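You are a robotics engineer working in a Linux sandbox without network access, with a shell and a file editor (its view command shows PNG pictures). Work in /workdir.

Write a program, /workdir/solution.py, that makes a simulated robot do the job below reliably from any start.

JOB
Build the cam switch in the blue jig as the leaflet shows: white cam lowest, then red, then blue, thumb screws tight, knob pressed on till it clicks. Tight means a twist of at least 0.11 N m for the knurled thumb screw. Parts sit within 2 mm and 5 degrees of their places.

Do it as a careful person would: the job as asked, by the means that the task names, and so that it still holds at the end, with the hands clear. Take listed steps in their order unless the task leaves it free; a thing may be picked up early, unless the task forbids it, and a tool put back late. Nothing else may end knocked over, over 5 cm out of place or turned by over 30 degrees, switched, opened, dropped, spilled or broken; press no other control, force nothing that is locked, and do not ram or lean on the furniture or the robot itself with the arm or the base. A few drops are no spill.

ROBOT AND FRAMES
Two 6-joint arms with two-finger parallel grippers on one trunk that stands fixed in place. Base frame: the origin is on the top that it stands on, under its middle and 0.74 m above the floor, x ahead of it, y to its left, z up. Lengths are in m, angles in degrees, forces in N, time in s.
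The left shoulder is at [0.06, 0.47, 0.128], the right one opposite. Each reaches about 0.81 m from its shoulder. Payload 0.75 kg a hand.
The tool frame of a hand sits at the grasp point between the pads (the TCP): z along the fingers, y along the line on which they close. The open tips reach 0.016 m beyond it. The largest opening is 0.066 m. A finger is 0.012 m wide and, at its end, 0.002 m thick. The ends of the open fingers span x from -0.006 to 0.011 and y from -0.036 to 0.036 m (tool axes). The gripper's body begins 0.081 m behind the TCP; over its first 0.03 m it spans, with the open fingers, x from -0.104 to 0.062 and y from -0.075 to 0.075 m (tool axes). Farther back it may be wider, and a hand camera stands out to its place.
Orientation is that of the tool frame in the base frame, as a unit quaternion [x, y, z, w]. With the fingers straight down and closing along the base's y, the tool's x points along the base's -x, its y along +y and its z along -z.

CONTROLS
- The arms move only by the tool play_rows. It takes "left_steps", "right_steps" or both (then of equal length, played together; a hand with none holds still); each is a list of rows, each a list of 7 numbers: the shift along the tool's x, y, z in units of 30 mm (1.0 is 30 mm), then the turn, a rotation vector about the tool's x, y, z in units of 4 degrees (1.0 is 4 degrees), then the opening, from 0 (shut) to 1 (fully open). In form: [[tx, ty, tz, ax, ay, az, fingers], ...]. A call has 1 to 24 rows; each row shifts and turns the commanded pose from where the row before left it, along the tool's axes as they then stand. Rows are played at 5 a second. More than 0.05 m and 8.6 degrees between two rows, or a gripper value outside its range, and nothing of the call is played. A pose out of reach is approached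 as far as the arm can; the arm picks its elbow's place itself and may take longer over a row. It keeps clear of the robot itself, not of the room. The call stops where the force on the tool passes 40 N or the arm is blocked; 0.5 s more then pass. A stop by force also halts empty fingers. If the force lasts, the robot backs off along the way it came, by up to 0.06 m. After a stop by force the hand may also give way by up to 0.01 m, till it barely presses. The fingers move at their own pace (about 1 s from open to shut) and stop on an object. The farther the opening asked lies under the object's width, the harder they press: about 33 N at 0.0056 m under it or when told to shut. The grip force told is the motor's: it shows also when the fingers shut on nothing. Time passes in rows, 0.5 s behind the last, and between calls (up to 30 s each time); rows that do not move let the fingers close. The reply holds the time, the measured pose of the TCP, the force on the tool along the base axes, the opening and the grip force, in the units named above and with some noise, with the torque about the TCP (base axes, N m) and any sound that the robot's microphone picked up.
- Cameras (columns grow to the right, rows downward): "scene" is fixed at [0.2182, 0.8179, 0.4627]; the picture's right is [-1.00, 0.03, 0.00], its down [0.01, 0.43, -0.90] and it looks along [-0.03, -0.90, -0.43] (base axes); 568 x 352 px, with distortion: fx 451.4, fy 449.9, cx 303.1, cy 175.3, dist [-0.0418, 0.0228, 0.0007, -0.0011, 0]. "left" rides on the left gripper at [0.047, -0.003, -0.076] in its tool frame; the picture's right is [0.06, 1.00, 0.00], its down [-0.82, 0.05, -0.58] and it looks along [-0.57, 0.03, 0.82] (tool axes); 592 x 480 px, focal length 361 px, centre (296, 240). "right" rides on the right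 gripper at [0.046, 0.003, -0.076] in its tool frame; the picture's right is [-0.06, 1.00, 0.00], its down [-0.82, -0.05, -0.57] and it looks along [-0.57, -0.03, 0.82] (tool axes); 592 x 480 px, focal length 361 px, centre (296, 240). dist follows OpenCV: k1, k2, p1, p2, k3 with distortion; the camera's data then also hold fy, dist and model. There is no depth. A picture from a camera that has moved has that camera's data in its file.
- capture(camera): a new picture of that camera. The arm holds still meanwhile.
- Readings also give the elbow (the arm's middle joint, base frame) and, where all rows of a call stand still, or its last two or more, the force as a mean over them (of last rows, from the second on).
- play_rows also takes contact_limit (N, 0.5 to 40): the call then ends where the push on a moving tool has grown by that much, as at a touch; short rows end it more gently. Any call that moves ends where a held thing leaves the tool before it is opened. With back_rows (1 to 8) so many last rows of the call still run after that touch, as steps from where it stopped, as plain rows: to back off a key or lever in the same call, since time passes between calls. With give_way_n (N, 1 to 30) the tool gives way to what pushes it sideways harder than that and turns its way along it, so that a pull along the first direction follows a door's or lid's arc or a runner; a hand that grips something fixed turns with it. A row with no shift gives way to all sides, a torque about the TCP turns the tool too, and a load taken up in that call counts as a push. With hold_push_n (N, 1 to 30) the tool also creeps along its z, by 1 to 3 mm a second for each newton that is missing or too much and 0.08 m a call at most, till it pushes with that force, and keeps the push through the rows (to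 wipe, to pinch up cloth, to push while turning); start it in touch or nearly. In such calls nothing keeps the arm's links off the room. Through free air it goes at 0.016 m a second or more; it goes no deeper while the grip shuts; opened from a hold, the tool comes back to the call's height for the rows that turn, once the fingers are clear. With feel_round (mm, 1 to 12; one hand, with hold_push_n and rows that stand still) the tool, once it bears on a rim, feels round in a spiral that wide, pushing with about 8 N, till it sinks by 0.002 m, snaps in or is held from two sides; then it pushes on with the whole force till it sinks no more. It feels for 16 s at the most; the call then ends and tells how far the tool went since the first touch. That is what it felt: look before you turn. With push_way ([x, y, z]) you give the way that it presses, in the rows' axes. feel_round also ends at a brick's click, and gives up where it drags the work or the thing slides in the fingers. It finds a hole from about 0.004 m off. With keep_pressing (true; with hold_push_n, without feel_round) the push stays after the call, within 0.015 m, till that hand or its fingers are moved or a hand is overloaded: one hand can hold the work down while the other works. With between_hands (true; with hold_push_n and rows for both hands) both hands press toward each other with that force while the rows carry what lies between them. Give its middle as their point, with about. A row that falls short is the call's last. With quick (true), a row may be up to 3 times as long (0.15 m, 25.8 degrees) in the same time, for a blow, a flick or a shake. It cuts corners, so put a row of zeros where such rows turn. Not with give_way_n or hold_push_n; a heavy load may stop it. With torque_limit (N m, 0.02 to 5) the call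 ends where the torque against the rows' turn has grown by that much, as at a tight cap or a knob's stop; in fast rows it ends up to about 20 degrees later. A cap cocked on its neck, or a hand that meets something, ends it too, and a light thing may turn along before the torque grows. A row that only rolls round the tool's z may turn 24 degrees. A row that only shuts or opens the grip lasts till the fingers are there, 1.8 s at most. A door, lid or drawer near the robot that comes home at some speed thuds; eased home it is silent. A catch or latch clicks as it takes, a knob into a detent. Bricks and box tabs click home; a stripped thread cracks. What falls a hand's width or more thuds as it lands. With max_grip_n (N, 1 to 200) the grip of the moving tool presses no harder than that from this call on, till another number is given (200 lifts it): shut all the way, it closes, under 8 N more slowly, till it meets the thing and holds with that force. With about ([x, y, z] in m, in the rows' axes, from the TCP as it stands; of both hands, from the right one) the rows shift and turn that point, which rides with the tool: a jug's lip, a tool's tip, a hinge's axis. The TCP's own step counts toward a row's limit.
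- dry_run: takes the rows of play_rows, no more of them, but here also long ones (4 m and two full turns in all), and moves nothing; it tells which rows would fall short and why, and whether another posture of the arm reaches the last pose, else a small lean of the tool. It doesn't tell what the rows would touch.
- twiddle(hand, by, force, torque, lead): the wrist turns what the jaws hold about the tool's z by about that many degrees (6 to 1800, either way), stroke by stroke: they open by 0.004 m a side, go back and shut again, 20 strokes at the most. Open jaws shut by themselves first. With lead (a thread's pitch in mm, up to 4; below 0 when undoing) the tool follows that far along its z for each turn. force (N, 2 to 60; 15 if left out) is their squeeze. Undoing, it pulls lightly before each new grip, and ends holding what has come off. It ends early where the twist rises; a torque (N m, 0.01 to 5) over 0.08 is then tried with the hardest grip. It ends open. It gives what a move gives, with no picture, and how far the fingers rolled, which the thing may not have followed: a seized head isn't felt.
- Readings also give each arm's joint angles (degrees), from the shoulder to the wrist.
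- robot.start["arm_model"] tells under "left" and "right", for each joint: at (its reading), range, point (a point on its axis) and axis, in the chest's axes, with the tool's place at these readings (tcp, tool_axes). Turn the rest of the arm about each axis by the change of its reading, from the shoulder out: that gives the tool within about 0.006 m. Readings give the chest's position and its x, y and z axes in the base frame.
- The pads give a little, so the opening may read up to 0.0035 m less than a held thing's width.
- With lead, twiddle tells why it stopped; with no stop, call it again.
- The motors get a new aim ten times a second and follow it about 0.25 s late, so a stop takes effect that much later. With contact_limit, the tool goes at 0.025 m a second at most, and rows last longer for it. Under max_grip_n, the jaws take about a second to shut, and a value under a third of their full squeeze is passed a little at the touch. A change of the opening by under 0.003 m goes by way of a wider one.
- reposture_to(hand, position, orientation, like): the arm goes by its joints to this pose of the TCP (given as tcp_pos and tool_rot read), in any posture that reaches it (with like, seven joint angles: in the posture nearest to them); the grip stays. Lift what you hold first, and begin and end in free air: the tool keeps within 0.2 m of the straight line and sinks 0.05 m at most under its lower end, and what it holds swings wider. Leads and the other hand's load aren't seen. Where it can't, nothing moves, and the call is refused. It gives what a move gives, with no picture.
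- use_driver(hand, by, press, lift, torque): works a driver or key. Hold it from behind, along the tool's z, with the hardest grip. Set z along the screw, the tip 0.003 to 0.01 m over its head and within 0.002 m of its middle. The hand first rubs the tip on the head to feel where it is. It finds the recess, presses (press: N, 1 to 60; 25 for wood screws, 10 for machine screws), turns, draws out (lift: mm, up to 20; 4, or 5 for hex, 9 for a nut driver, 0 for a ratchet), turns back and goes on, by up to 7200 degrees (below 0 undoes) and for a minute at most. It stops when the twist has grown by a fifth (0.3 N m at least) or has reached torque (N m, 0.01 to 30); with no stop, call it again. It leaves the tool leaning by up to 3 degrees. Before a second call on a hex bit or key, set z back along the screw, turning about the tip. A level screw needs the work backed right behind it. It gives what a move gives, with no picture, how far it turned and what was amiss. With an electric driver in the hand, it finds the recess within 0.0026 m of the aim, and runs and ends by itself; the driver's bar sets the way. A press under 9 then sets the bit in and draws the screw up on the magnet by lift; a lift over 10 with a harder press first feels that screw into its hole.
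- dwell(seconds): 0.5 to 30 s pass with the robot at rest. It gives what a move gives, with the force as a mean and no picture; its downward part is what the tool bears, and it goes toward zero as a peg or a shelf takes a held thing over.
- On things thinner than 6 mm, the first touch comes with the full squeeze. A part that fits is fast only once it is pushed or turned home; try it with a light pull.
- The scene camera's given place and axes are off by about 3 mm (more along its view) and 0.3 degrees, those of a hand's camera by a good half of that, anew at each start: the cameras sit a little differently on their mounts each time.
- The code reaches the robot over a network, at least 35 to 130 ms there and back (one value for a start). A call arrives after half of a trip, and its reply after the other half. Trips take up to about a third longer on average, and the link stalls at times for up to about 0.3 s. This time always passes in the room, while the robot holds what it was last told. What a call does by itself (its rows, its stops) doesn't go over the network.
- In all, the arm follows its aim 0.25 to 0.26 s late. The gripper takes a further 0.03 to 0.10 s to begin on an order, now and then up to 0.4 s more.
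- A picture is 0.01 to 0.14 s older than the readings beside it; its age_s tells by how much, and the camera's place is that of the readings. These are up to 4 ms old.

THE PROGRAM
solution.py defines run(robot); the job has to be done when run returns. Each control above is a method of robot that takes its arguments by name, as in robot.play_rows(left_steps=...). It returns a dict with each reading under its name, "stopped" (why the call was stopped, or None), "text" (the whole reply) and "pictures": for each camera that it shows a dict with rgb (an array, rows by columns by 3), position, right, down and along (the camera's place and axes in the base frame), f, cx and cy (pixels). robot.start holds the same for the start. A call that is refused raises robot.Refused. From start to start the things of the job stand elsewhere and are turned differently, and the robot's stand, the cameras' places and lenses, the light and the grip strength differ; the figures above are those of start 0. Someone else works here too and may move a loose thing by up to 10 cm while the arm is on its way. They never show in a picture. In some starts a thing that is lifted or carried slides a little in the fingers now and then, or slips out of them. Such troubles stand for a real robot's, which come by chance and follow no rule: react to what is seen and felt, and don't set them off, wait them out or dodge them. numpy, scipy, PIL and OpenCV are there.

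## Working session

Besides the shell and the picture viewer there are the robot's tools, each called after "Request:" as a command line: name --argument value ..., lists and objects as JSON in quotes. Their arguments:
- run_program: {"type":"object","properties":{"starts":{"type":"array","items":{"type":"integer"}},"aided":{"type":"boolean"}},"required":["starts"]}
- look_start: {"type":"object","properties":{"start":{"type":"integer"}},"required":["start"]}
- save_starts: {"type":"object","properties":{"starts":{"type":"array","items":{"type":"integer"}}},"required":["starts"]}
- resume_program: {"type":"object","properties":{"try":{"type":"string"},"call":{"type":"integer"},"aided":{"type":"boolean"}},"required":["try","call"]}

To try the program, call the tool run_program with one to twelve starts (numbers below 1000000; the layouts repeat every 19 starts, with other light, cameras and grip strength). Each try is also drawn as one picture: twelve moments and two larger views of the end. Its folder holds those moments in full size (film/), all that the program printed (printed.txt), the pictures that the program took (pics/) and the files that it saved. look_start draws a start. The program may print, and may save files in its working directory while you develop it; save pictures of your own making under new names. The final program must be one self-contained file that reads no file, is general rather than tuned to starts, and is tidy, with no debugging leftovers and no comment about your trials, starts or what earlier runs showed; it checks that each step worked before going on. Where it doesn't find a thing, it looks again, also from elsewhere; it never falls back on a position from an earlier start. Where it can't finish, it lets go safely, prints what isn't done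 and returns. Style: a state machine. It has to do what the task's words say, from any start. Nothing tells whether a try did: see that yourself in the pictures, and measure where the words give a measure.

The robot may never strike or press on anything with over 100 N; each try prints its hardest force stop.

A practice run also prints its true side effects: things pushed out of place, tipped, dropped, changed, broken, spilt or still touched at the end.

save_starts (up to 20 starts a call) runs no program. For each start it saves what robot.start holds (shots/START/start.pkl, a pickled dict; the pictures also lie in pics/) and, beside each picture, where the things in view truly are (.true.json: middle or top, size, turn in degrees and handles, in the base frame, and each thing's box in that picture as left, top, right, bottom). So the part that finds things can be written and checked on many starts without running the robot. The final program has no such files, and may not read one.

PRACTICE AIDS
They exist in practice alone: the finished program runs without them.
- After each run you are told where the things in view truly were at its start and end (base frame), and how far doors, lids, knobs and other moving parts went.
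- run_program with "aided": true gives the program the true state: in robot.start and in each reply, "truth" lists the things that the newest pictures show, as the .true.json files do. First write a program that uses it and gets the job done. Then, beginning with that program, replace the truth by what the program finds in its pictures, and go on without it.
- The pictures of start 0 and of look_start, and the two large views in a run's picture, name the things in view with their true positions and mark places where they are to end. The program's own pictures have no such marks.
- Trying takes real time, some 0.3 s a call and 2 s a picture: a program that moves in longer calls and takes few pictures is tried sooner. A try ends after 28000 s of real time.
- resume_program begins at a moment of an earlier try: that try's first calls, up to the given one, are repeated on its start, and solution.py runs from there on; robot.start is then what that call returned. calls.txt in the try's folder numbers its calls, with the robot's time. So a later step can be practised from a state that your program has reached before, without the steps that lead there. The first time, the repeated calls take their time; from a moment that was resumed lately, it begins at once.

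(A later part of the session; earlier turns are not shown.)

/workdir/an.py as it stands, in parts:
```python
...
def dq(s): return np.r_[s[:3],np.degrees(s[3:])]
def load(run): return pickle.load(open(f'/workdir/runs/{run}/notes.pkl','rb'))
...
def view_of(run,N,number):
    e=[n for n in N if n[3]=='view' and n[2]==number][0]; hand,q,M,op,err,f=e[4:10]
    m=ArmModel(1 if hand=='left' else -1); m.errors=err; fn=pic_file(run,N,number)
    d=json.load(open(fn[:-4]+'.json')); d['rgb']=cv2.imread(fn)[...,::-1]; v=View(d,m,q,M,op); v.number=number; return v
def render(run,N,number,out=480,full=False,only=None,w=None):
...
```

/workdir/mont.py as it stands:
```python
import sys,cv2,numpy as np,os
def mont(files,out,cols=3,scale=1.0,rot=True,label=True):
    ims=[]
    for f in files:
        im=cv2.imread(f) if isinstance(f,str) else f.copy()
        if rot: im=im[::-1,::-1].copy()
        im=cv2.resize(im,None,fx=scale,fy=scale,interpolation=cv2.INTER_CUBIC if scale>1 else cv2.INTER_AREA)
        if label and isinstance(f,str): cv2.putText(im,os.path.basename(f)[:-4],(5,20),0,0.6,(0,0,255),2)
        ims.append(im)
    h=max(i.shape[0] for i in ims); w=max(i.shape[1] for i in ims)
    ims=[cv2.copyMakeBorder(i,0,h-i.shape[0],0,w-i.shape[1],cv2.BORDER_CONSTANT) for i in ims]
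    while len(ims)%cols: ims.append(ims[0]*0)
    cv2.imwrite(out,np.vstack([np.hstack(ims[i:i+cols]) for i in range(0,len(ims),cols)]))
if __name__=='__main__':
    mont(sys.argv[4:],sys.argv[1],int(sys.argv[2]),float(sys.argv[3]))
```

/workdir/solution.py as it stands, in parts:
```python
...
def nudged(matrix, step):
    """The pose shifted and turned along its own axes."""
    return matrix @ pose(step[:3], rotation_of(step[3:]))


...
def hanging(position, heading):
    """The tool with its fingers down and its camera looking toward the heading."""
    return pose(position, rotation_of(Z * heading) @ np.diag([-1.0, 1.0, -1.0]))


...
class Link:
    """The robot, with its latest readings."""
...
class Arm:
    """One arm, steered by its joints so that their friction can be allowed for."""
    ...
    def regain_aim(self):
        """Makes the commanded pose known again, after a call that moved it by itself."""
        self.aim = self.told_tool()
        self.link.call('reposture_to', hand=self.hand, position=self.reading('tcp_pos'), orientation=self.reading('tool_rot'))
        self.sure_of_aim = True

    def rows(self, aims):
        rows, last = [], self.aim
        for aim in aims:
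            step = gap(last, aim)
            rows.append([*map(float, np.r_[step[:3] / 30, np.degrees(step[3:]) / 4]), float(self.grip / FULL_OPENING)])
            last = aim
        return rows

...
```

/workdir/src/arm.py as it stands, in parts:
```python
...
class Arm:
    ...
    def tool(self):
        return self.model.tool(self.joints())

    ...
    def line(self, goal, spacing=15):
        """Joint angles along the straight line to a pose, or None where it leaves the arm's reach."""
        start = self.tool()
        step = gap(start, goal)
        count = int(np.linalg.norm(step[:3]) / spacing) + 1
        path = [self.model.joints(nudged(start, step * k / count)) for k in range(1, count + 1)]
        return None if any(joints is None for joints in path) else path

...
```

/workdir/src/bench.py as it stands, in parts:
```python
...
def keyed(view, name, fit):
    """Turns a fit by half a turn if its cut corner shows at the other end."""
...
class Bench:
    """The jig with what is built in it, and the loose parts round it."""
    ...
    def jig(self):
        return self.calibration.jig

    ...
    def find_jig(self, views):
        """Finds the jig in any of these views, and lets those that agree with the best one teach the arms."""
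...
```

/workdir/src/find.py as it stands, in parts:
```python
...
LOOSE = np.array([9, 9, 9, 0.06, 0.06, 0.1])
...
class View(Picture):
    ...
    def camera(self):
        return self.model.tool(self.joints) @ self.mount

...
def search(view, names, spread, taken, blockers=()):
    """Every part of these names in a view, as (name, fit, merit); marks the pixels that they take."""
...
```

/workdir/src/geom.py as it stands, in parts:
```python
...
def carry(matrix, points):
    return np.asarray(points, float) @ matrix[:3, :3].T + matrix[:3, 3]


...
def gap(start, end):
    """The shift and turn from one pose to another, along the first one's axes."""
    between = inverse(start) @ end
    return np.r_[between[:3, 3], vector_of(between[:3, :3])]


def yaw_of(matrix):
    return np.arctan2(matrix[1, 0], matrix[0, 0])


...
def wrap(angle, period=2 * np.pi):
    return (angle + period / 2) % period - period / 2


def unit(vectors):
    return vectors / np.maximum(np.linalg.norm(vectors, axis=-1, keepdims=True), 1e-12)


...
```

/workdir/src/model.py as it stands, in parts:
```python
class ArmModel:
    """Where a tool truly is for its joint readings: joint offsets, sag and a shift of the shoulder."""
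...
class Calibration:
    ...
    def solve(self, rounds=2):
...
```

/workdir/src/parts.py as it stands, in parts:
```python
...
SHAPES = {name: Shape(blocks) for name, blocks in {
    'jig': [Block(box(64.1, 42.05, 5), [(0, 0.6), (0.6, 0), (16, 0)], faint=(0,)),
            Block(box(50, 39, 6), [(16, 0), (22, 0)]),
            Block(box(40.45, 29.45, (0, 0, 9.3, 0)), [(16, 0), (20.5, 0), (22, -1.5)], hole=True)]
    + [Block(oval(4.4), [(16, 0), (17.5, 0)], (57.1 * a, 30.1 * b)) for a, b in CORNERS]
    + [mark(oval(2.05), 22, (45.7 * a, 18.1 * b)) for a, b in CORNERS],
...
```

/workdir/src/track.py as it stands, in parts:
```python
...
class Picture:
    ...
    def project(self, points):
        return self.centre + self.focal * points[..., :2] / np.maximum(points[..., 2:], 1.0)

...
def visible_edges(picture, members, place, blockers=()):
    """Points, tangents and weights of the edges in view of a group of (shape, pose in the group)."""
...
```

```bash
cd /workdir && export OMP_NUM_THREADS=1; python an.py 014_start3 2-5 | cut -c1-420; echo; python an.py 014_start9 11-11
```

```text
[2 choose t153 c71] cost 7.0 right bridge at [ 198. -251.] tilt 0 w24 o36
[2 approach t161 c72]
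[2 grasp t167 c74] s2.0 s0.9 sink24.1>24.6F4 grip 22.9 30.2 [ 0.9  0.5 -0.5  0.3  0.1  0.2] #80held 0.77/84[ 1.   0.1  0.6 -0.  -2.  -0.1]
[2 bring t178 c80] #82held 0.61/84[ 0.3 -0.  -0.5 -0.   0.3  0.3] #82stack 0.61/1294
[2 align t184 c83] #84held 0.68/84[-0.  -0.  -0.  -0.   0.3  0.4] #84stack 0.64/1234 AL[-0.8  1.8 -0.   0.8  0.1 -0.7] s2.0 s1.0 s0.6 s0.7 s0.9 s0.9 s1.1 s1.2 s0.4 #93held 0.68/84[-0.  -0.  -0.  -0.1  0.  -0.1] #93stack 0.63/1222 AL[-0.5 -0.1 -0.   0.3 -0.   0.3]
[2 insert t190 c93] sink48.9>49.3F4 sink45.4>44.2F7 sink41.9>44.0F11 inserted 6.9 7.3 #97held 0.71/87[ 1.1 -0.1 -2.   0.1 -0.4  0.4] #97stack 0.63/1246
[2 release t194 c97]
[2 check t201 c101] #102stack 0.65/1937 #102placed 0.74/57[ 0.3  0.5 -2.4 -0.5  1.  -1. ]
[3 choose t201 c102] cost 8.3 right bridge at [ 135. -166.] tilt 0 w24 o36
[3 approach t201 c102]
[3 grasp t207 c104] s2.0 s1.0 sink23.2>22.4F4 grip 22.9 30.4 [ 2.1 -0.3  0.8 -0.2 -0.1  0.5] #110held 0.70/89[ 1.5 -0.1 -2.   0.   0.3  0.5]
[3 bring t218 c110] #112held 0.73/87[-1.4  0.2  3.  -0.   2.6  0.3] #112stack 0.65/825
[3 align t222 c113] #114held 0.67/91[ 1.7  0.1 -4.8  0.   3.2 -0.4] #114stack 0.62/690 AL[ 0.7 -1.9 -0.   2.8  0.3  0.2] s2.0 s2.0 s1.8 s1.7 s1.7 s1.7 s1.5 s1.9 s1.9 #123held 0.70/92[ 2.   0.1 -2.3 -0.1 -2.1  0.2] #123stack 0.61/667 AL[ 1.1 -4.1 -0.  -2.7  0.1 -0. ] s4.2 s1.3 s1.3 s1.1 s0.2 #128held 0.82/88[-2.7 -0.1  5.8  0.1 -1.5 -0.4] #128stack 0.64/742 AL[ 0.5  3.5  0.  -0.6  0.4  0.2] s3.5 s1.2 s0.7 s0.3 #132hel
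[3 insert t242 c140] sink49.0>47.7F1 sink45.8>47.4F13 sink42.6>47.3F14 inserted 10.1 4.6 #144held 0.71/93[ 1.5  0.  -1.8 -0.1 -1.5 -0.2] #144stack 0.60/723
[3 align t246 c145] #146held 0.70/89[-1.6 -0.1  1.8  0.   2.7  0.1] #146stack 0.63/766 AL[ 0.6  2.7 -0.   2.8  0.1 -0.3] s2.7 s1.4 s0.8 s0.7 s0.2 #151held 0.71/93[ 1.8  0.1 -1.9 -0.  -2.7 -0.3] #151stack 0.61/735 AL[-0.  -1.9 -0.  -3.2  0.5  0.6] s1.9 s0.5 #153held 0.71/91[ 0.3  0.1 -0.6  0.   0.2 -0. ] #153stack 0.62/818 AL[ 0.  -0.3 -0.   0.1 -0.1  0.3]
[3 insert t251 c153] sink49.3>44.4F2 sink45.1>44.4F11 sink41.0>44.3F14 sink36.8>44.3F16 inserted 6.8 1.9 #158held 0.71/91[-0.2 -0.   0.4  0.   0.3  0. ] #158stack 0.62/767
[3 align t257 c159] #160held 0.71/93[-0.3 -0.1  0.6 -0.  -0.6 -0. ] #160stack 0.62/787 AL[ 0.1  1.9 -0.  -0.9  0.3 -0.1] s1.9 s1.1 s0.7 s1.6 s0.4 #165held 0.73/89[-2.6 -0.2  5.6  0.1 -0.8 -0. ] #165stack 0.65/763 AL[ 0.6  3.4  0.  -0.4  0.6 -0.2] s3.4 s1.5 s0.6 s0.2 #169held 0.67/91[ 0.6 -0.1 -3.1 -0.   3.1 -0. ] #169stack 0.66/692 AL[-0.4 -1.5 -0.   2.2  0.8  0.1] s1.5 s1.1 s0.7 s0.7 s0.7 s0.8 s0.8 s0.8 s0.7 #178hel
[3 insert t277 c186] sink49.1>45.9F5 sink45.5>45.8F9 sink41.8>45.6F15 sink38.1>45.4F17 inserted 8.1 3.3 #191held 0.68/92[-0.3 -0.   0.6 -0.1 -0.3 -0.2] #191stack 0.63/718
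[3 release t281 c191]
[3 check t288 c195] #196stack 0.66/1220 #196placed 0.45/57[ 0.7 -0.1 13.8  0.1  0.9 -0.4]
[4 choose t288 c196] cost 39.1 right white cam at [ -7. -86.] tilt 30 w7 o19
[4 approach t288 c196]
[4 grasp t292 c198] s1.4 s0.1 sink30.8>31.1F6 grip 5.9 30.1 [-0.4 -0.1 -0.3  0.4  0.2 -0.3] #204held 0.73/75[-0.2  0.1  2.1 -0.7 -1.1  0.9]
[4 bring t302 c204] #206held 0.67/76[ 1.2 -0.1 -2.1 -0.1  1.5  0.3] #206stack 0.70/700
[4 align t307 c207] #208held 0.69/76[ 0.   0.  -0.   0.2 -0.   0.1] #208stack 0.74/770 AL[ 0.9  1.4 -0.   0.3  0.1 -0.5] s1.7 s0.3 #210held 0.71/76[ 0.1  0.  -0.2 -0.1  0.2  0.4] #210stack 0.73/786 AL[ 0.2 -0.3 -0.   0.   0.1 -0.5]
[4 insert t309 c210] sink49.4>49.1F1 sink45.8>45.0F5 sink42.2>41.9F5 sink38.6>37.7F5 sink34.9>37.1F8 inserted -0.3 0 #216held 0.55/73[-0.1 -0.1  0.   0.3  0.1  0. ] #216stack 0.67/733
[4 release t314 c216]
[4 check t320 c220] #221stack 0.58/836 #221placed 0.73/107[ 0.2  0.4 -0.4  0.7  0.1 -0.7]
[5 choose t320 c221] cost 12.4 left deck at [251. 124.] tilt 0 w58 o66.0
[5 approach t327 c222]
[5 grasp t331 c224] s0.9 sink24.0>22.9F4 grip 57.1 30.0 [-1.4  0.7  1.1 -0.1 -0.3  0.2] #229held 0.78/839[-0.6  0.   0.8 -0.3 -0.1  0. ]
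[5 bring t341 c229] #231held 0.72/839[-0.  -0.  -0.  -0.1 -0.   0. ] #231stack 0.67/629
[5 align t346 c232] #233held 0.74/839[-0.   0.   0.   0.1  0.   0. ] #233stack 0.74/493 AL[ 0.7 -0.8 -0.  -0.   0.1  0.1] s1.1 s0.6 s0.3 #236held 0.73/838[-0. -0. -0. -0.  0.  0.] #236stack 0.69/495 AL[-0.4  0.3 -0.   0.3  0.2  0. ]
[5 insert t348 c236] sink59.5>62.4F6 sink56.2>62.0F10 inserted 9.8 0 #239held 0.74/838[ 0.1  0.   0.   0.  -0.4 -0. ] #239stack 0.72/467
[5 align t352 c240] #241held 0.74/786[ 0.1 -0.   0.  -0.  -0.5 -0. ] #241stack 0.75/470 AL[ 0.2 -0.1  0.  -0.3 -0.2  0.1]
[5 insert t352 c241] sink59.5>62.2F7 sink56.2>60.6F11 sink53.0>58.2F12 inserted 6.0 0 #245held 0.46/771[ 0.9  0.1 -0.6 -0.2 -4.7  0.3]
[5 align t358 c246] #247held 0.44/768[ 1.   0.1 -0.5 -0.2 -5.3  0.3]
[5 give_up t358 c247]


[11 choose t491 c310] cost 199.5 left bridge at [23. 67.] tilt 30 w24 o31
[11 approach t491 c310]
[11 grasp t496 c312] stopped None ["row 3 (row 3: the arm would meet the robot's body; short by 0.009 m and 0.0 degrees)"]
[11 let_go t500 c313]
[11 choose t503 c315] cost 190.9 left bridge at [26. 69.] tilt 15 w24 o31
[11 approach t503 c315]
[11 grasp t512 c319] stopped None ["row 2 (row 2: the arm would meet the robot's body; short by 0.007 m and 0.0 degrees)"]
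[11 let_go t517 c320]
[11 choose t520 c322] cost 177.4 right bridge at [23. 72.] tilt 15 w10 o22
[11 approach t532 c325]
[11 grasp t539 c328] stopped None ["row 4 (row 4: the arm would meet the robot's body; short by 0.008 m and 0.0 degrees)"]
[11 let_go t544 c329]
[11 choose t547 c331]
[11 give_up t547 c331]
```

```bash
cd /workdir && export OMP_NUM_THREADS=1; python an.py 014_start12 1-1 -v | tail -3 | cut -c1-600; cat > _a.py <<'E'
from an import *
ims=[]
r='014_start12';N,C=load(r)
for k in (93,109): ims.append(render(r,N,k,420,True))
ims.append(render(r,N,84,420,True))
r='014_start3';N,C=load(r)
for k in (110,114,128): ims.append(render(r,N,k,420,False,w=200,only=('held',)))
cv2.imwrite('v/a.png',np.vstack([np.hstack(ims[:3]),np.hstack(ims[3:])]))
E
python _a.py
```

```text
[1 insert t151 c71] sink41.1>36.9F-1 sink37.9>35.6F3 sink34.6>34.8F9 sink31.3>34.7F13 inserted 0.9 0 #76held 0.77/846[ 0.  0. -0. -0. -0. -0.] #76stack 0.82/347[ 0.  -0.4 -0.2 -0.2  0.   0. ]
[1 release t155 c76]
[1 check t163 c80] #81stack 0.80/661[-0.3 -0.3 -0.6  0.1 -0.6 -0. ] #81placed 0.76/906[ 0.4 -0.1  1.3  0.3 -0.7  0.2]
```

View /workdir/v/a.png

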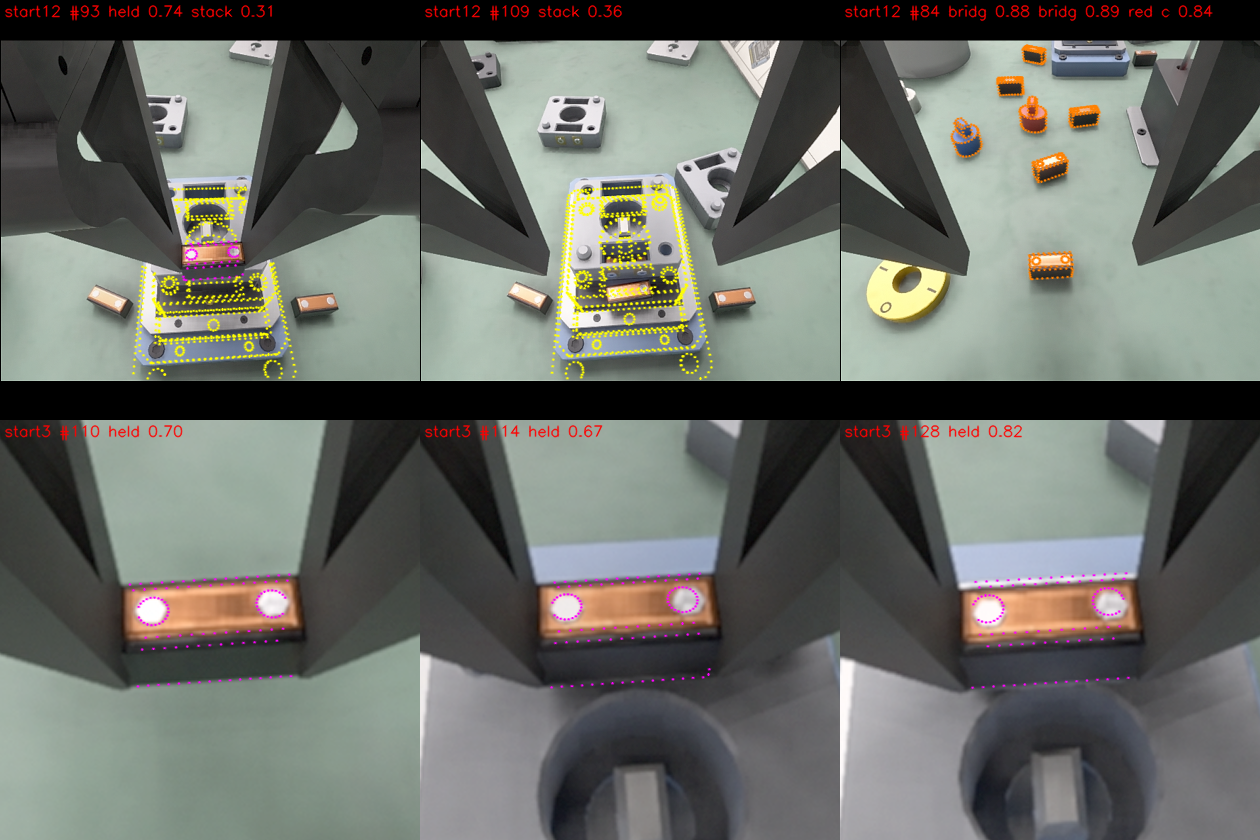

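```bash
cd /workdir && export OMP_NUM_THREADS=1; python an.py 014_start12 0-0 | head -3 | cut -c1-700; cat > _a.py <<'E'
from an import *
r='014_start12';N,C=load(r)
V=[n for n in N if n[3]=='view'][:12]
print([(n[2],n[4]) for n in V])
ims=[]
for n in V[5:12]:
    v=view_of(r,N,n[2]); ims.append(cv2.resize(v.rgb[::-1,::-1,::-1],(315,255)))
ims.append(0*ims[0])
cv2.imwrite('v/a.png',np.vstack([np.hstack(ims[:4]),np.hstack(ims[4:])]))
for n in N:
    if n[3]=='map': print(n[1],n[4][:3,3],np.degrees(yaw_of(n[4])),[np.r_[np.degrees(a[0][:10]),a[0][10:]] for a in n[7]])
E
python _a.py
```

```text
 mount 0.96[ 3.4 -0.8 -2.4] mount 0.99[ 1.1 -0.3  1.7]
[0 survey t0 c0] key[88. 85.] key[83. 81.] key[66. 66.] key[65. 64.] key[92. 90.] key[79. 76.] key[85. 83.] key[72. 71.]
[0 choose t58 c30] cost 12.2 left foot at [  7. 163.] tilt 0 w58 o66.0
[(3, 'left'), (5, 'left'), (7, 'left'), (9, 'left'), (11, 'left'), (14, 'right'), (16, 'right'), (18, 'right'), (20, 'right'), (22, 'right'), (26, 'left'), (29, 'right')]
0 [194.3  14.8   0. ] -89.16984661609537 [array([ 0.8,  0.4,  0.1, -0.9, -0.1,  2.3, -0.2, -0. ,  0. , -0. ,  0.5, -3.8, -0.6]), array([ 1.1,  0.7, -0.8,  0.2, -2. , -1.8, -0.1, -0.6, -0. , -0.1, -0.5,  3.8,  0.6])]
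1 [193.9  16.3   0. ] -89.23485083860314 [array([ 0.8,  0.1,  0.1, -0.8,  0.1,  2.4, -0.2,  0.1,  0. ,  0.2,  0.5, -4.4, -1. ]), array([ 1.2,  0.7, -0.8,  0.2, -2. , -1.7, -0.1, -0.6, -0. , -0.1, -0.5,  4.4,  0.6])]
2 [193.9  16.7   0. ] -89.25469728408703 [array([ 0.8, -0.1,  0.2, -0.7,  0. ,  2.4, -0.1,  0.2,  0. ,  0. ,  0.5, -4.6, -0.5]), array([ 1.2,  0.8, -0.8,  0.2, -2. , -1.7, -0.1, -0.6, -0. , -0.1, -0.5,  4.6,  0.6])]
2 [193.9  16.7   0. ] -89.25447214342685 [array([ 0.8, -0.1,  0.2, -0.7,  0. ,  2.4, -0.1,  0.2,  0. ,  0. ,  0.5, -4.6, -0.5]), array([ 1.2,  0.8, -0.8,  0.2, -2. , -1.7, -0.1, -0.6, -0. , -0.1, -0.5,  4.6,  0.6])]
2 [193.9  16.7   0. ] -89.25446394794585 [array([ 0.8, -0.1,  0.2, -0.7,  0. ,  2.4, -0.1,  0.2,  0. ,  0. ,  0.5, -4.6, -0.5]), array([ 1.2,  0.8, -0.8,  0.2, -2. , -1.7, -0.1, -0.6, -0. , -0.1, -0.5,  4.6,  0.6])]
```

View /workdir/v/a.png

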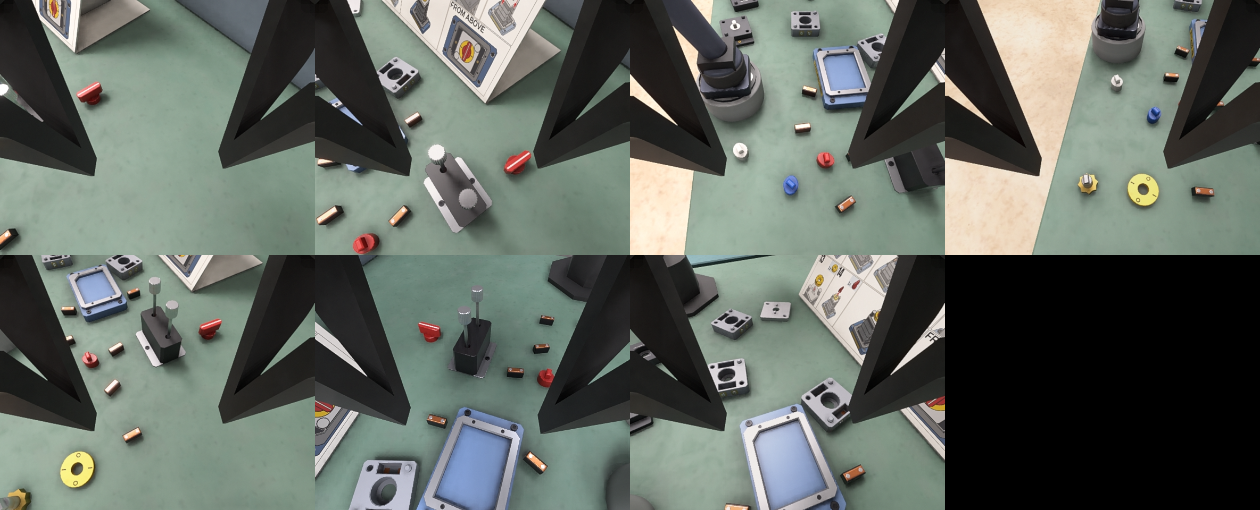

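```bash
cd /workdir && export OMP_NUM_THREADS=1; cat > _a.py <<'E'
from an import *
r='014_start12';N,C=load(r)
V=[n for n in N if n[3]=='view'][:12]
M={'left':ArmModel(1),'right':ArmModel(-1)}
views=[]
for n in V:
    v=view_of(r,N,n[2]); v.model=M[n[4]]; views.append(v)
b=Bench([M['left'],M['right']])
def res():
    for model, joints, moments, seen, cov, is_jig in b.calibration.sightings:
        if is_jig: print('  ',model.shoulder[1],seen[:3,3],dq(gap(b.jig,model.tool(joints)@seen)),dq(np.sqrt(np.diag(cov)))*10)
    print(b.jig[:3,3],[np.r_[np.degrees(m.errors[:10]),m.errors[10:]] for m in M.values()])
b.find_jig(views[:10]); res()
b.find_jig(views[10:11]); b.find_jig(views[11:]); res()
b.calibration.solve(20); res()
E
python _a.py
```

```text
   470.0 [-203.6  103.5  146.5] [-0.3 -1.2 -0.5  0.2  0.  -0. ] [5.4 3.2 6.6 3.2 2.5 1.4]
   470.0 [-306.9  -94.   128.5] [ 0.1  1.5 -0.3 -0.  -0.2 -0.1] [7.5 1.4 6.  2.9 1.7 1.6]
   -470.0 [-219.2 -109.7  158.2] [-2.   1.9 -0.5  0.6  1.8  1.1] [7.1 4.7 8.9 4.1 3.2 1.8]
   -470.0 [-330.   101.9  140.6] [-7.1  0.1 -5.7 -0.6  2.  -0.6] [9.4 1.9 7.8 3.9 2.3 1.9]
[197.7  11.7   0. ] [array([ 1. ,  0.8, -0.4, -0.7,  0. ,  2.3,  0.2, -0.3,  0. ,  0. ,  0.5, -4.5,  0.6]), array([ 1. ,  1. , -1.7, -0.7,  0.4, -1.7,  0.5, -1.1, -0. , -0. , -0.5,  4.5,  3.2])]
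   470.0 [-203.6  103.5  146.5] [-0.2 -0.6  0.8  0.1  0.  -0. ] [5.4 3.2 6.6 3.2 2.5 1.4]
   470.0 [-306.9  -94.   128.5] [ 0.5  1.  -0.3 -0.1 -0.1 -0.1] [7.5 1.4 6.  2.9 1.7 1.6]
   -470.0 [-219.2 -109.7  158.2] [-1.9  1.7 -0.7  0.6  1.9  1.1] [7.1 4.7 8.9 4.1 3.2 1.8]
   -470.0 [-330.   101.9  140.6] [-7.   0.4 -5.6 -0.5  2.  -0.6] [9.4 1.9 7.8 3.9 2.3 1.9]
   470.0 [ -2.5  -3.  166.7] [-0.3 -0.4 -0.5 -0.4 -0.3 -0.1] [1.4 1.4 3.2 5.1 4.4 1.2]
[197.1  13.4   0. ] [array([ 1.1,  0.7, -0.2, -0.8,  0.2,  2.4, -0.2, -0.3,  0. , -0.1,  0.5, -5. ,  0.2]), array([ 1.2,  1.2, -1.7, -0.7,  0.3, -1.6,  0.5, -1.1, -0. , -0. , -0.5,  5. ,  3.2])]
   470.0 [-203.6  103.5  146.5] [-0.2 -0.6  0.8  0.1  0.  -0. ] [5.4 3.2 6.6 3.2 2.5 1.4]
   470.0 [-306.9  -94.   128.5] [ 0.5  1.  -0.3 -0.1 -0.1 -0.1] [7.5 1.4 6.  2.9 1.7 1.6]
   -470.0 [-219.2 -109.7  158.2] [-1.9  1.7 -0.7  0.6  1.9  1.1] [7.1 4.7 8.9 4.1 3.2 1.8]
   -470.0 [-330.   101.9  140.6] [-7.   0.4 -5.6 -0.5  2.  -0.6] [9.4 1.9 7.8 3.9 2.3 1.9]
   470.0 [ -2.5  -3.  166.7] [-0.3 -0.4 -0.5 -0.4 -0.3 -0.1] [1.4 1.4 3.2 5.1 4.4 1.2]
[197.1  13.4   0. ] [array([ 1.1,  0.7, -0.2, -0.8,  0.2,  2.4, -0.2, -0.3,  0. , -0.1,  0.5, -5. ,  0.2]), array([ 1.2,  1.2, -1.7, -0.7,  0.3, -1.6,  0.5, -1.1, -0. , -0. , -0.5,  5. ,  3.2])]
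```

```bash
cd /workdir && export OMP_NUM_THREADS=1; cat >> _a.py <<'E'
print('---')
ims=[]
for v in views:
    for _,fit,merit in search(v,['jig'],LOOSE,np.zeros_like(v.free)):
        k=keyed(v,'jig',fit); print(v.number,round(merit),fit.score,k.score,dq(gap(b.jig,v.camera()@k.place)))
        if v.model is M['right']:
            im=np.ascontiguousarray(v.rgb[...,::-1]); p,_,_=visible_edges(v,[(SHAPES['jig'],I)],k.place); px=v.project(carry(k.place,p)); c=px.mean(0); s=-420/max(150,np.ptp(px,axis=0).max()+30); A=np.array([[s,0,210-s*c[0]],[0,s,210-s*c[1]]]); im=cv2.warpAffine(im,A,(420,420),flags=cv2.INTER_CUBIC)
            for q in px*s+A[:,2]: cv2.circle(im,(int(q[0]*16),int(q[1]*16)),8,(0,0,255),-1,cv2.LINE_AA,4)
            ims.append(im)
cv2.imwrite('v/a.png',np.hstack(ims))
E
python _a.py | sed -n '/---/,$p'
```

```text
---
7 450 0.8765390665396566 0.8765390665396566 [-0.3 -0.6  0.8  0.1  0.  -0. ]
11 418 0.8305458484253508 0.8305458484253508 [ 0.5  1.  -0.4 -0.1 -0.2 -0.1]
18 490 0.9020854484750879 0.9020854484750879 [-6.1  2.3 -1.7  1.2 -2.6 -0.7]
22 243 0.6997309239926907 0.6997309239926907 [-11.1   0.4  -4.2  -0.7  -0.1  -0.6]
26 390 0.919148207482698 0.919148207482698 [-0.3 -0.4 -0.5 -0.4 -0.3 -0.1]
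```

View /workdir/v/a.png

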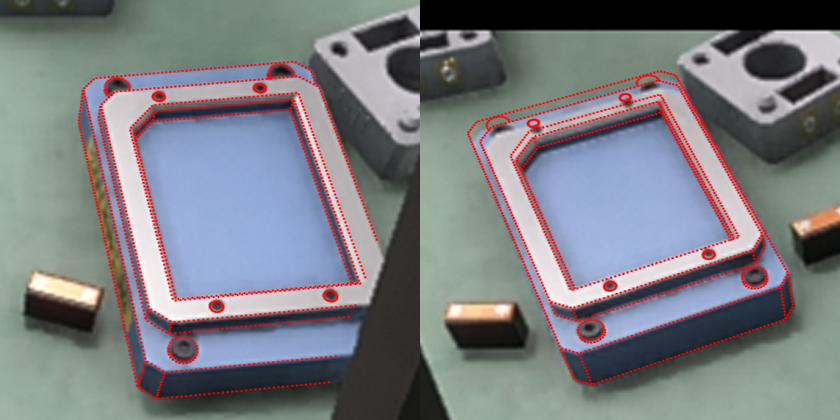

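```bash
cd /workdir && cat > exp/probe.py <<'E'
import pickle,re
def note(*a): pass
def run(robot):
    link=Link(robot); arm=Arm(link,'left'); arm.regain_aim(); out=[]
    rng=np.random.default_rng(int(abs(arm.mount).sum()*1e6)%100000)
    for i in range(420):
        a=np.radians(rng.uniform(20,110)); d=np.array([np.cos(a),np.sin(a),0])
        arm.grip=rng.choice([0,20,36,66]); h=np.radians(-90+rng.uniform(-140,140)); t=np.radians(rng.choice([0,0,15,-15,30,-30,45,-45])); z=rng.choice([24,24,24,40,70,110])
        mk=lambda p:nudged(hanging(p,h),[0,0,0,0,t,0])
        P=[mk(d*230+(0,0,150)),mk(d*230+(0,0,z)),mk(d*20+(0,0,z))]
        mid=nudged(arm.aim,gap(arm.aim,P[0])/2)
        try: r=robot.dry_run(left_steps=arm.rows([mid]+P))
        except robot.Refused as e: r={'text':'refused '+str(e)}
        if i<2: print({k:v for k,v in r.items() if k!='pictures'})
        out.append((arm.grip,a,h,t,z,P,r['text']))
    pickle.dump(out,open('probe.pkl','wb'))
E
cat src/{geom,kin,model,track,parts,find,arm}.py exp/probe.py > solution.py
```

```text
(no output)
```

Request:
run_program --starts '[9,4,13]'

```text
start 9: the program ran to its end; ended at 21 s after 421 calls; force stops 0; side effects: none; picture: runs/015_start9/film.png
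truly, at the start (base frame, m): switch foot middle [0.209, -0.023, 0.014], turned 108.0 degrees; contact deck middle [0.259, -0.117, 0.012], turned 86.0 degrees; white cam middle [0.291, 0.072, 0.013], turned 94.0 degrees; contact bridge middle [0.236, 0.079, 0.007], turned 61.0 degrees; contact deck middle [0.156, -0.328, 0.012], turned 82.0 degrees; red cam middle [0.198, 0.226, 0.013], turned 39.0 degrees; contact bridge middle [0.224, 0.173, 0.007], turned 74.0 degrees; contact bridge middle [0.266, 0.113, 0.007], turned 86.0 degrees; contact deck middle [0.129, -0.139, 0.012], turned 60.0 degrees; blue cam middle [0.28, 0.15, 0.013], turned 148.0 degrees; contact bridge middle [0.159, 0.128, 0.007], turned 68.0 degrees; contact bridge middle [0.123, 0.167, 0.007], turned 107.0 degrees; detent housing middle [0.259, -0.251, 0.01], turned 89.0 degrees; star wheel middle [0.248, 0.277, 0.02], turned 79.0 degrees; front plate middle [0.005, -0.273, 0.007], turned 95.0 degrees; dial ring middle [0.155, 0.304, 0.005], turned 128.0 degrees
truly, at the end (base frame, m): switch foot middle [0.209, -0.023, 0.014], turned 108.0 degrees; contact deck middle [0.259, -0.117, 0.012], turned 86.0 degrees; white cam middle [0.291, 0.072, 0.013], turned 94.0 degrees; contact bridge middle [0.236, 0.079, 0.007], turned 61.0 degrees; contact deck middle [0.156, -0.328, 0.012], turned 82.0 degrees; red cam middle [0.198, 0.226, 0.013], turned 39.0 degrees; contact bridge middle [0.224, 0.173, 0.007], turned 74.0 degrees; contact bridge middle [0.266, 0.113, 0.007], turned 86.0 degrees; contact deck middle [0.129, -0.139, 0.012], turned 60.0 degrees; blue cam middle [0.28, 0.15, 0.013], turned 148.0 degrees; contact bridge middle [0.159, 0.128, 0.007], turned 68.0 degrees; contact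 bridge middle [0.123, 0.167, 0.007], turned 107.0 degrees; detent housing middle [0.259, -0.251, 0.01], turned 89.0 degrees; star wheel middle [0.248, 0.277, 0.02], turned 79.0 degrees; front plate middle [0.005, -0.273, 0.007], turned 95.0 degrees; dial ring middle [0.155, 0.304, 0.005], turned 128.0 degrees
{'stopped': None, 'text': 'left hand would fall short: row 2, 3, 4 (row 2: joint 6 at its end (1 is at the shoulder); short by 0.046 m and 22.0 degrees; no clear posture reaches the last pose from here)', 'left hand would fall short': 'row 2, 3, 4 (row 2: joint 6 at its end (1 is at the shoulder); short by 0.046 m and 22.0 degrees; no clear posture reaches the last pose from here)'}
{'stopped': None, 'text': "left hand would fall short: row 4 (row 4: the arm would meet the robot's body; short by 0.121 m and 0.0 degrees; no clear posture reaches the last pose from here)", 'left hand would fall short': "row 4 (row 4: the arm would meet the robot's body; short by 0.121 m and 0.0 degrees; no clear posture reaches the last pose from here)"}

start 4: the program ran to its end; ended at 36 s after 421 calls; force stops 0; side effects: none; picture: runs/015_start4/film.png
truly, at the start (base frame, m): switch foot middle [0.259, -0.061, 0.014], turned 117.0 degrees; contact deck middle [0.227, -0.171, 0.012], turned 113.0 degrees; white cam middle [0.151, 0.054, 0.013], turned 108.0 degrees; contact bridge middle [0.264, 0.101, 0.007], turned 62.0 degrees; contact bridge middle [0.159, 0.11, 0.007], turned 103.0 degrees; contact deck middle [0.146, -0.315, 0.012], turned 63.0 degrees; red cam middle [0.277, 0.171, 0.013], turned 90.0 degrees; contact bridge middle [0.216, 0.102, 0.007], turned 86.0 degrees; contact bridge middle [0.044, 0.063, 0.007], turned 82.0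 degrees; contact deck middle [0.014, -0.142, 0.012], turned 99.0 degrees; blue cam middle [0.223, 0.256, 0.013], turned -169.0 degrees; contact bridge middle [0.188, 0.143, 0.007], turned 112.0 degrees; contact bridge middle [0.12, 0.239, 0.007], turned 70.0 degrees; detent housing middle [0.237, -0.302, 0.01], turned 102.0 degrees; star wheel middle [0.271, 0.29, 0.02], turned 87.0 degrees; front plate middle [-0.056, -0.243, 0.007], turned 78.0 degrees
truly, at the end (base frame, m): switch foot middle [0.259, -0.061, 0.014], turned 117.0 degrees; contact deck middle [0.227, -0.171, 0.012], turned 113.0 degrees; white cam middle [0.151, 0.054, 0.013], turned 108.0 degrees; contact bridge middle [0.264, 0.101, 0.007], turned 62.0 degrees; contact bridge middle [0.159, 0.11, 0.007], turned 103.0 degrees; contact deck middle [0.146, -0.315, 0.012], turned 63.0 degrees; red cam middle [0.277, 0.171, 0.013], turned 90.0 degrees; contact bridge middle [0.216, 0.102, 0.007], turned 86.0 degrees; contact bridge middle [0.044, 0.063, 0.007], turned 82.0 degrees; contact deck middle [0.014, -0.142, 0.012], turned 99.0 degrees; blue cam middle [0.223, 0.256, 0.013], turned -169.0 degrees; contact bridge middle [0.188, 0.143, 0.007], turned 112.0 degrees; contact bridge middle [0.12, 0.239, 0.007], turned 70.0 degrees; detent housing middle [0.237, -0.302, 0.01], turned 102.0 degrees; star wheel middle [0.271, 0.29, 0.02], turned 87.0 degrees; front plate middle [-0.056, -0.243, 0.007], turned 78.0 degrees
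{'stopped': None, 'text': 'left hand would fall short: row 2, 3, 4 (row 2: joint 6 at its end (1 is at the shoulder); short by 0.09 m and 50.0 degrees; no clear posture reaches the last pose from here)', 'left hand would fall short': 'row 2, 3, 4 (row 2: joint 6 at its end (1 is at the shoulder); short by 0.09 m and 50.0 degrees; no clear posture reaches the last pose from here)'}
{'stopped': None, 'text': 'left hand would fall short: row 2, 3, 4 (row 2: joint 6 at its end (1 is at the shoulder); short by 0.145 m and 72.0 degrees; no clear posture reaches the last pose from here)', 'left hand would fall short': 'row 2, 3, 4 (row 2: joint 6 at its end (1 is at the shoulder); short by 0.145 m and 72.0 degrees; no clear posture reaches the last pose from here)'}

start 13: the program ran to its end; ended at 44 s after 421 calls; force stops 0; side effects: none; picture: runs/015_start13/film.png
truly, at the start (base frame, m): switch foot middle [0.066, 0.11, 0.014], turned -77.0 degrees; contact deck middle [0.04, 0.208, 0.012], turned -93.0 degrees; white cam middle [0.136, 0.076, 0.013], turned -93.0 degrees; contact bridge middle [-0.015, 0.084, 0.007], turned -90.0 degrees; contact bridge middle [0.213, -0.003, 0.007], turned -77.0 degrees; contact deck middle [0.142, 0.357, 0.012], turned -104.0 degrees; red cam middle [0.037, -0.095, 0.013], turned -103.0 degrees; contact bridge middle [0.162, -0.004, 0.007], turned -70.0 degrees; contact bridge middle [0.095, -0.022, 0.007], turned -76.0 degrees; contact deck middle [0.225, 0.192, 0.012], turned -105.0 degrees; blue cam middle [0.11, -0.075, 0.013], turned 12.0 degrees; contact bridge middle [0.159, -0.047, 0.007], turned -80.0 degrees; contact bridge middle [0.099, -0.168, 0.007], turned -98.0 degrees; detent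 housing middle [-0.002, 0.337, 0.01], turned -101.0 degrees; star wheel middle [0.023, -0.22, 0.02], turned -42.0 degrees; front plate middle [0.239, 0.374, 0.007], turned -116.0 degrees
truly, at the end (base frame, m): switch foot middle [0.066, 0.11, 0.014], turned -77.0 degrees; contact deck middle [0.04, 0.208, 0.012], turned -93.0 degrees; white cam middle [0.136, 0.076, 0.013], turned -93.0 degrees; contact bridge middle [-0.015, 0.084, 0.007], turned -90.0 degrees; contact bridge middle [0.213, -0.003, 0.007], turned -77.0 degrees; contact deck middle [0.142, 0.357, 0.012], turned -104.0 degrees; red cam middle [0.037, -0.095, 0.013], turned -103.0 degrees; contact bridge middle [0.162, -0.004, 0.007], turned -70.0 degrees; contact bridge middle [0.095, -0.022, 0.007], turned -76.0 degrees; contact deck middle [0.225, 0.192, 0.012], turned -105.0 degrees; blue cam middle [0.11, -0.075, 0.013], turned 12.0 degrees; contact bridge middle [0.159, -0.047, 0.007], turned -80.0 degrees; contact bridge middle [0.099, -0.168, 0.007], turned -98.0 degrees; detent housing middle [-0.002, 0.337, 0.01], turned -101.0 degrees; star wheel middle [0.023, -0.22, 0.02], turned -42.0 degrees; front plate middle [0.239, 0.374, 0.007], turned -116.0 degrees
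{'stopped': None, 'text': "left hand would fall short: row 4 (row 4: the arm would meet the robot's body; short by 0.07 m and 0.0 degrees; no clear posture reaches the last pose from here)", 'left hand would fall short': "row 4 (row 4: the arm would meet the robot's body; short by 0.07 m and 0.0 degrees; no clear posture reaches the last pose from here)"}
{'stopped': None, 'text': "left hand would fall short: row 4 (row 4: the arm would meet the robot's body; short by 0.058 m and 0.0 degrees; no clear posture reaches the last pose from here)", 'left hand would fall short': "row 4 (row 4: the arm would meet the robot's body; short by 0.058 m and 0.0 degrees; no clear posture reaches the last pose from here)"}
```

```bash
cd /workdir && export OMP_NUM_THREADS=1; cat > _b.py <<'E'
from an import *
import re
D=[]
for s in (9,4,13):
    for g,a,h,t,z,P,txt in pickle.load(open(f'runs/015_start{s}/probe.pkl','rb')):
        m=re.match(r"left hand would fall short: row 4 \(row 4: the arm would meet the robot's body; short by ([\d.]+) m and ([\d.]+)",txt)
        if m and float(m[2])<0.5:
            T=P[2].copy(); d=np.array([np.cos(a),np.sin(a),0]); r=20+1000*float(m[1]); T[:3,3]=d*r+(0,0,z); D.append((g,a,wrap(h-a-np.pi),t,z,r,T))
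print(len(D)); pickle.dump(D,open('/tmp/probe.pkl','wb'))
import matplotlib; matplotlib.use('Agg'); import matplotlib.pyplot as plt
fig,ax=plt.subplots(2,4,figsize=(15,7))
for k,t in enumerate((0,15,30,45,-15,-30,-45)):
    A=ax.flat[k]; E=[d for d in D if abs(np.degrees(d[3])-t)<1 and d[4]==24]
    A.scatter([np.degrees(d[2]) for d in E],[d[5] for d in E],c=[d[0] for d in E],s=14,cmap='jet'); A.set_title(f'tilt {t}'); A.grid(); A.set_xlim(-180,180); A.set_ylim(40,200)
E=[d for d in D if d[3]==0]; A=ax.flat[7]; A.scatter([np.degrees(d[2]) for d in E],[d[5] for d in E],c=[d[4] for d in E],s=14,cmap='jet'); A.grid()
plt.tight_layout(); plt.savefig('v/a.png',dpi=75)
E
python _b.py
```

```text
1022Traceback (most recent call last):
  File "/workdir/_b.py", line 10, in <module>
    import matplotlib; matplotlib.use('Agg'); import matplotlib.pyplot as plt
    ^^^^^^^^^^^^^^^^^
ModuleNotFoundError: No module named 'matplotlib'
```

View /workdir/v/a.png

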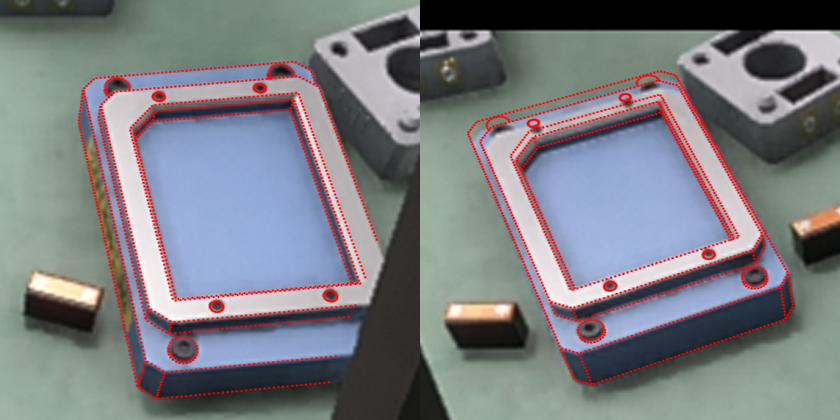

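```bash
cd /workdir && export OMP_NUM_THREADS=1; cat > _b.py <<'E'
from an import *
D=pickle.load(open('/tmp/probe.pkl','rb'))
ims=[]
def panel(E,key,title):
    im=np.full((280,320,3),255,np.uint8)
    for r in range(40,181,20): y=int(270-(r-40)*1.8); cv2.line(im,(0,y),(320,y),(220,220,220)); cv2.putText(im,str(r),(0,y),0,.35,(0,0,0))
    for a in (-90,0,90): cv2.line(im,(160+int(a*.85),0),(160+int(a*.85),280),(220,220,220))
    for d in E: cv2.circle(im,(int(160+np.degrees(d[2])*.85),int(270-(d[5]-40)*1.8)),2,key(d),-1)
    cv2.putText(im,title,(100,14),0,.5,(0,0,0)); ims.append(im)
col={0:(255,0,0),20:(0,180,0),36:(0,160,255),66:(0,0,255)}; cz={24:(255,0,0),40:(0,180,0),70:(0,160,255),110:(0,0,255)}
for t in (0,15,30,45,-15,-30,-45): panel([d for d in D if abs(np.degrees(d[3])-t)<1 and d[4]==24],lambda d:col[d[0]],f'tilt {t}')
panel([d for d in D if d[3]==0],lambda d:cz[d[4]],'tilt 0 by z')
cv2.imwrite('v/a.png',np.vstack([np.hstack(ims[:4]),np.hstack(ims[4:])]))
E
python _b.py
```

```text
(no output)
```

View /workdir/v/a.png

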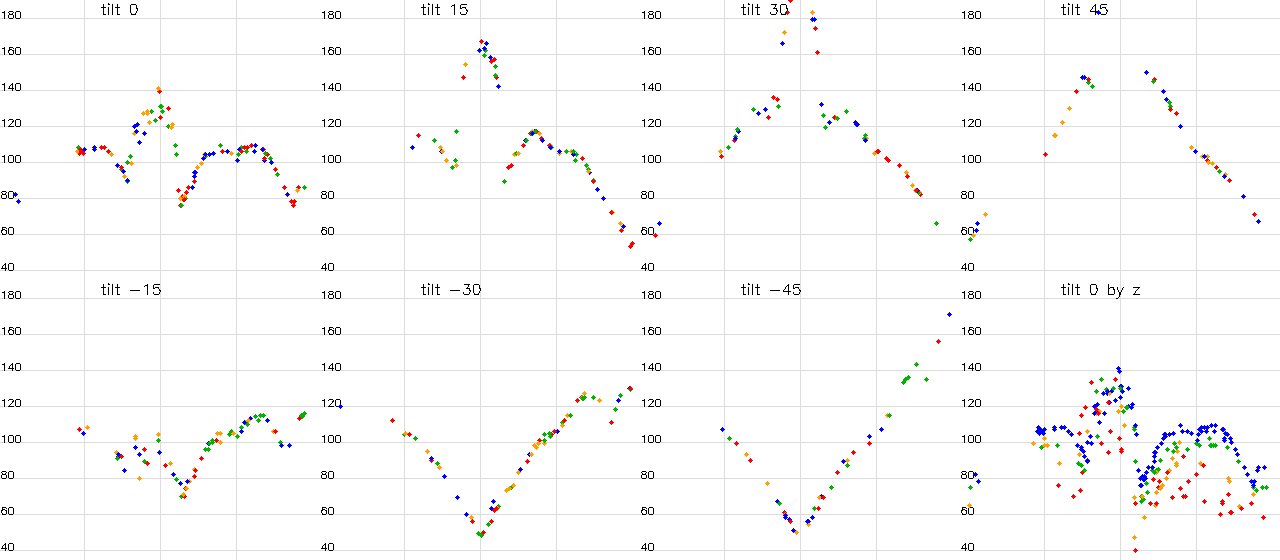

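```bash
cd /workdir && export OMP_NUM_THREADS=1; cat > _b.py <<'E'
from an import *
from scipy.optimize import least_squares
D=pickle.load(open('/tmp/probe.pkl','rb')); T=np.array([d[6] for d in D])
def boxpts(x0,x1,y0,y1,z0,z1,n=(4,7,3)):
    g=np.array(list(product(*[np.linspace(0,1,k) for k in n]))); g=g[((g==0)|(g==1)).any(1)]
    return np.array([x0,y0,z0])+g*np.array([x1-x0,y1-y0,z1-z0])
names='r1 h1 r2 h2 x0 z0 slope r3  rx0 rx1 ry rz0 rz1  sx1 sy sz0 sz1  bx0 by bz0 bz1 fx fy'.split()
p0=np.array([52,35,35,100,0,60,-.3,20, -33,30,75,-110,-80, 62,10,-95,-72, -104,25,-135,-88, 25,30.])
def parts(p):
    return [boxpts(p[8],p[9],-p[10],p[10],p[11],p[12],(5,13,3)),boxpts(35,p[13],-p[14],p[14],p[15],p[16],(3,3,3)),boxpts(p[17],-55,-p[18],p[18],p[19],p[20],(5,5,4)),
      np.array([(sx*(6+(p[21]-6)*u)+3*(1-u),sy*(3+(p[22]-3)*u),17-77*u) for u in np.linspace(0,1,8) for sx in (-1,0,1) for sy in (-1,0,1)])]
def cyl(W,r,h):
    a=np.hypot(W[...,0],W[...,1])-r; b=W[...,2]-h; return np.hypot(np.maximum(a,0),np.maximum(b,0))+np.minimum(np.maximum(a,b),0)
def dist(p):
    out=[]
    for P in parts(p):
        W=np.einsum('nij,kj->nki',T[:,:3,:3],P)+T[:,None,:3,3]; u=unit(np.array([p[6],0,1.])); R=W-(p[4],0,p[5]); t=np.maximum(R@u,0)
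        out.append([cyl(W,p[0],p[1]).min(1),cyl(W,p[2],p[3]).min(1),(np.linalg.norm(R-t[...,None]*u,axis=2)-p[7]).min(1)])
    return np.array(out).reshape(12,-1)
sig=np.r_[10,20,10,20,10,20,.3,10,[4]*13,8,15]
f=lambda p:np.r_[dist(p).min(0)-5,(p-p0)/sig]
r=least_squares(f,p0,loss='soft_l1',f_scale=1.5,x_scale=sig,diff_step=1e-3,max_nfev=40)
print(dict(zip(names,r.x.round(2)))); d=dist(r.x); e=d.min(0)-5; print(np.percentile(e,[1,5,25,50,75,95,99]),np.bincount(d.argmin(0),minlength=12).reshape(4,3))
E
time python _b.py; python - <<'E'
import cv2
im=cv2.imread('/workdir/shots/9/pics/000_scene.png'); print(im.shape); cv2.imwrite('/workdir/v/a.png',cv2.resize(im[60:300,250:568],None,fx=3,fy=3,interpolation=cv2.INTER_CUBIC))
E
```

```text
{'r1': np.float64(53.78), 'h1': np.float64(51.95), 'r2': np.float64(29.3), 'h2': np.float64(96.25), 'x0': np.float64(7.09), 'z0': np.float64(70.2), 'slope': np.float64(-0.34), 'r3': np.float64(17.71), 'rx0': np.float64(-21.71), 'rx1': np.float64(16.26), 'ry': np.float64(71.03), 'rz0': np.float64(-101.04), 'rz1': np.float64(-68.06), 'sx1': np.float64(59.57), 'sy': np.float64(5.95), 'sz0': np.float64(-102.67), 'sz1': np.float64(-77.89), 'bx0': np.float64(-110.13), 'by': np.float64(20.8), 'bz0': np.float64(-116.69), 'bz1': np.float64(-109.26), 'fx': np.float64(21.83), 'fy': np.float64(72.14)}
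[-17.2  -8.9  -2.2  -0.2   2.    8.5  14.3] [[  0  41  48]
 [  3  19  22]
 [ 25  44 137]
 [428 154 101]]
(352, 568, 3)
real	1m48.511s
user	1m40.384s
sys	0m8.041s
```

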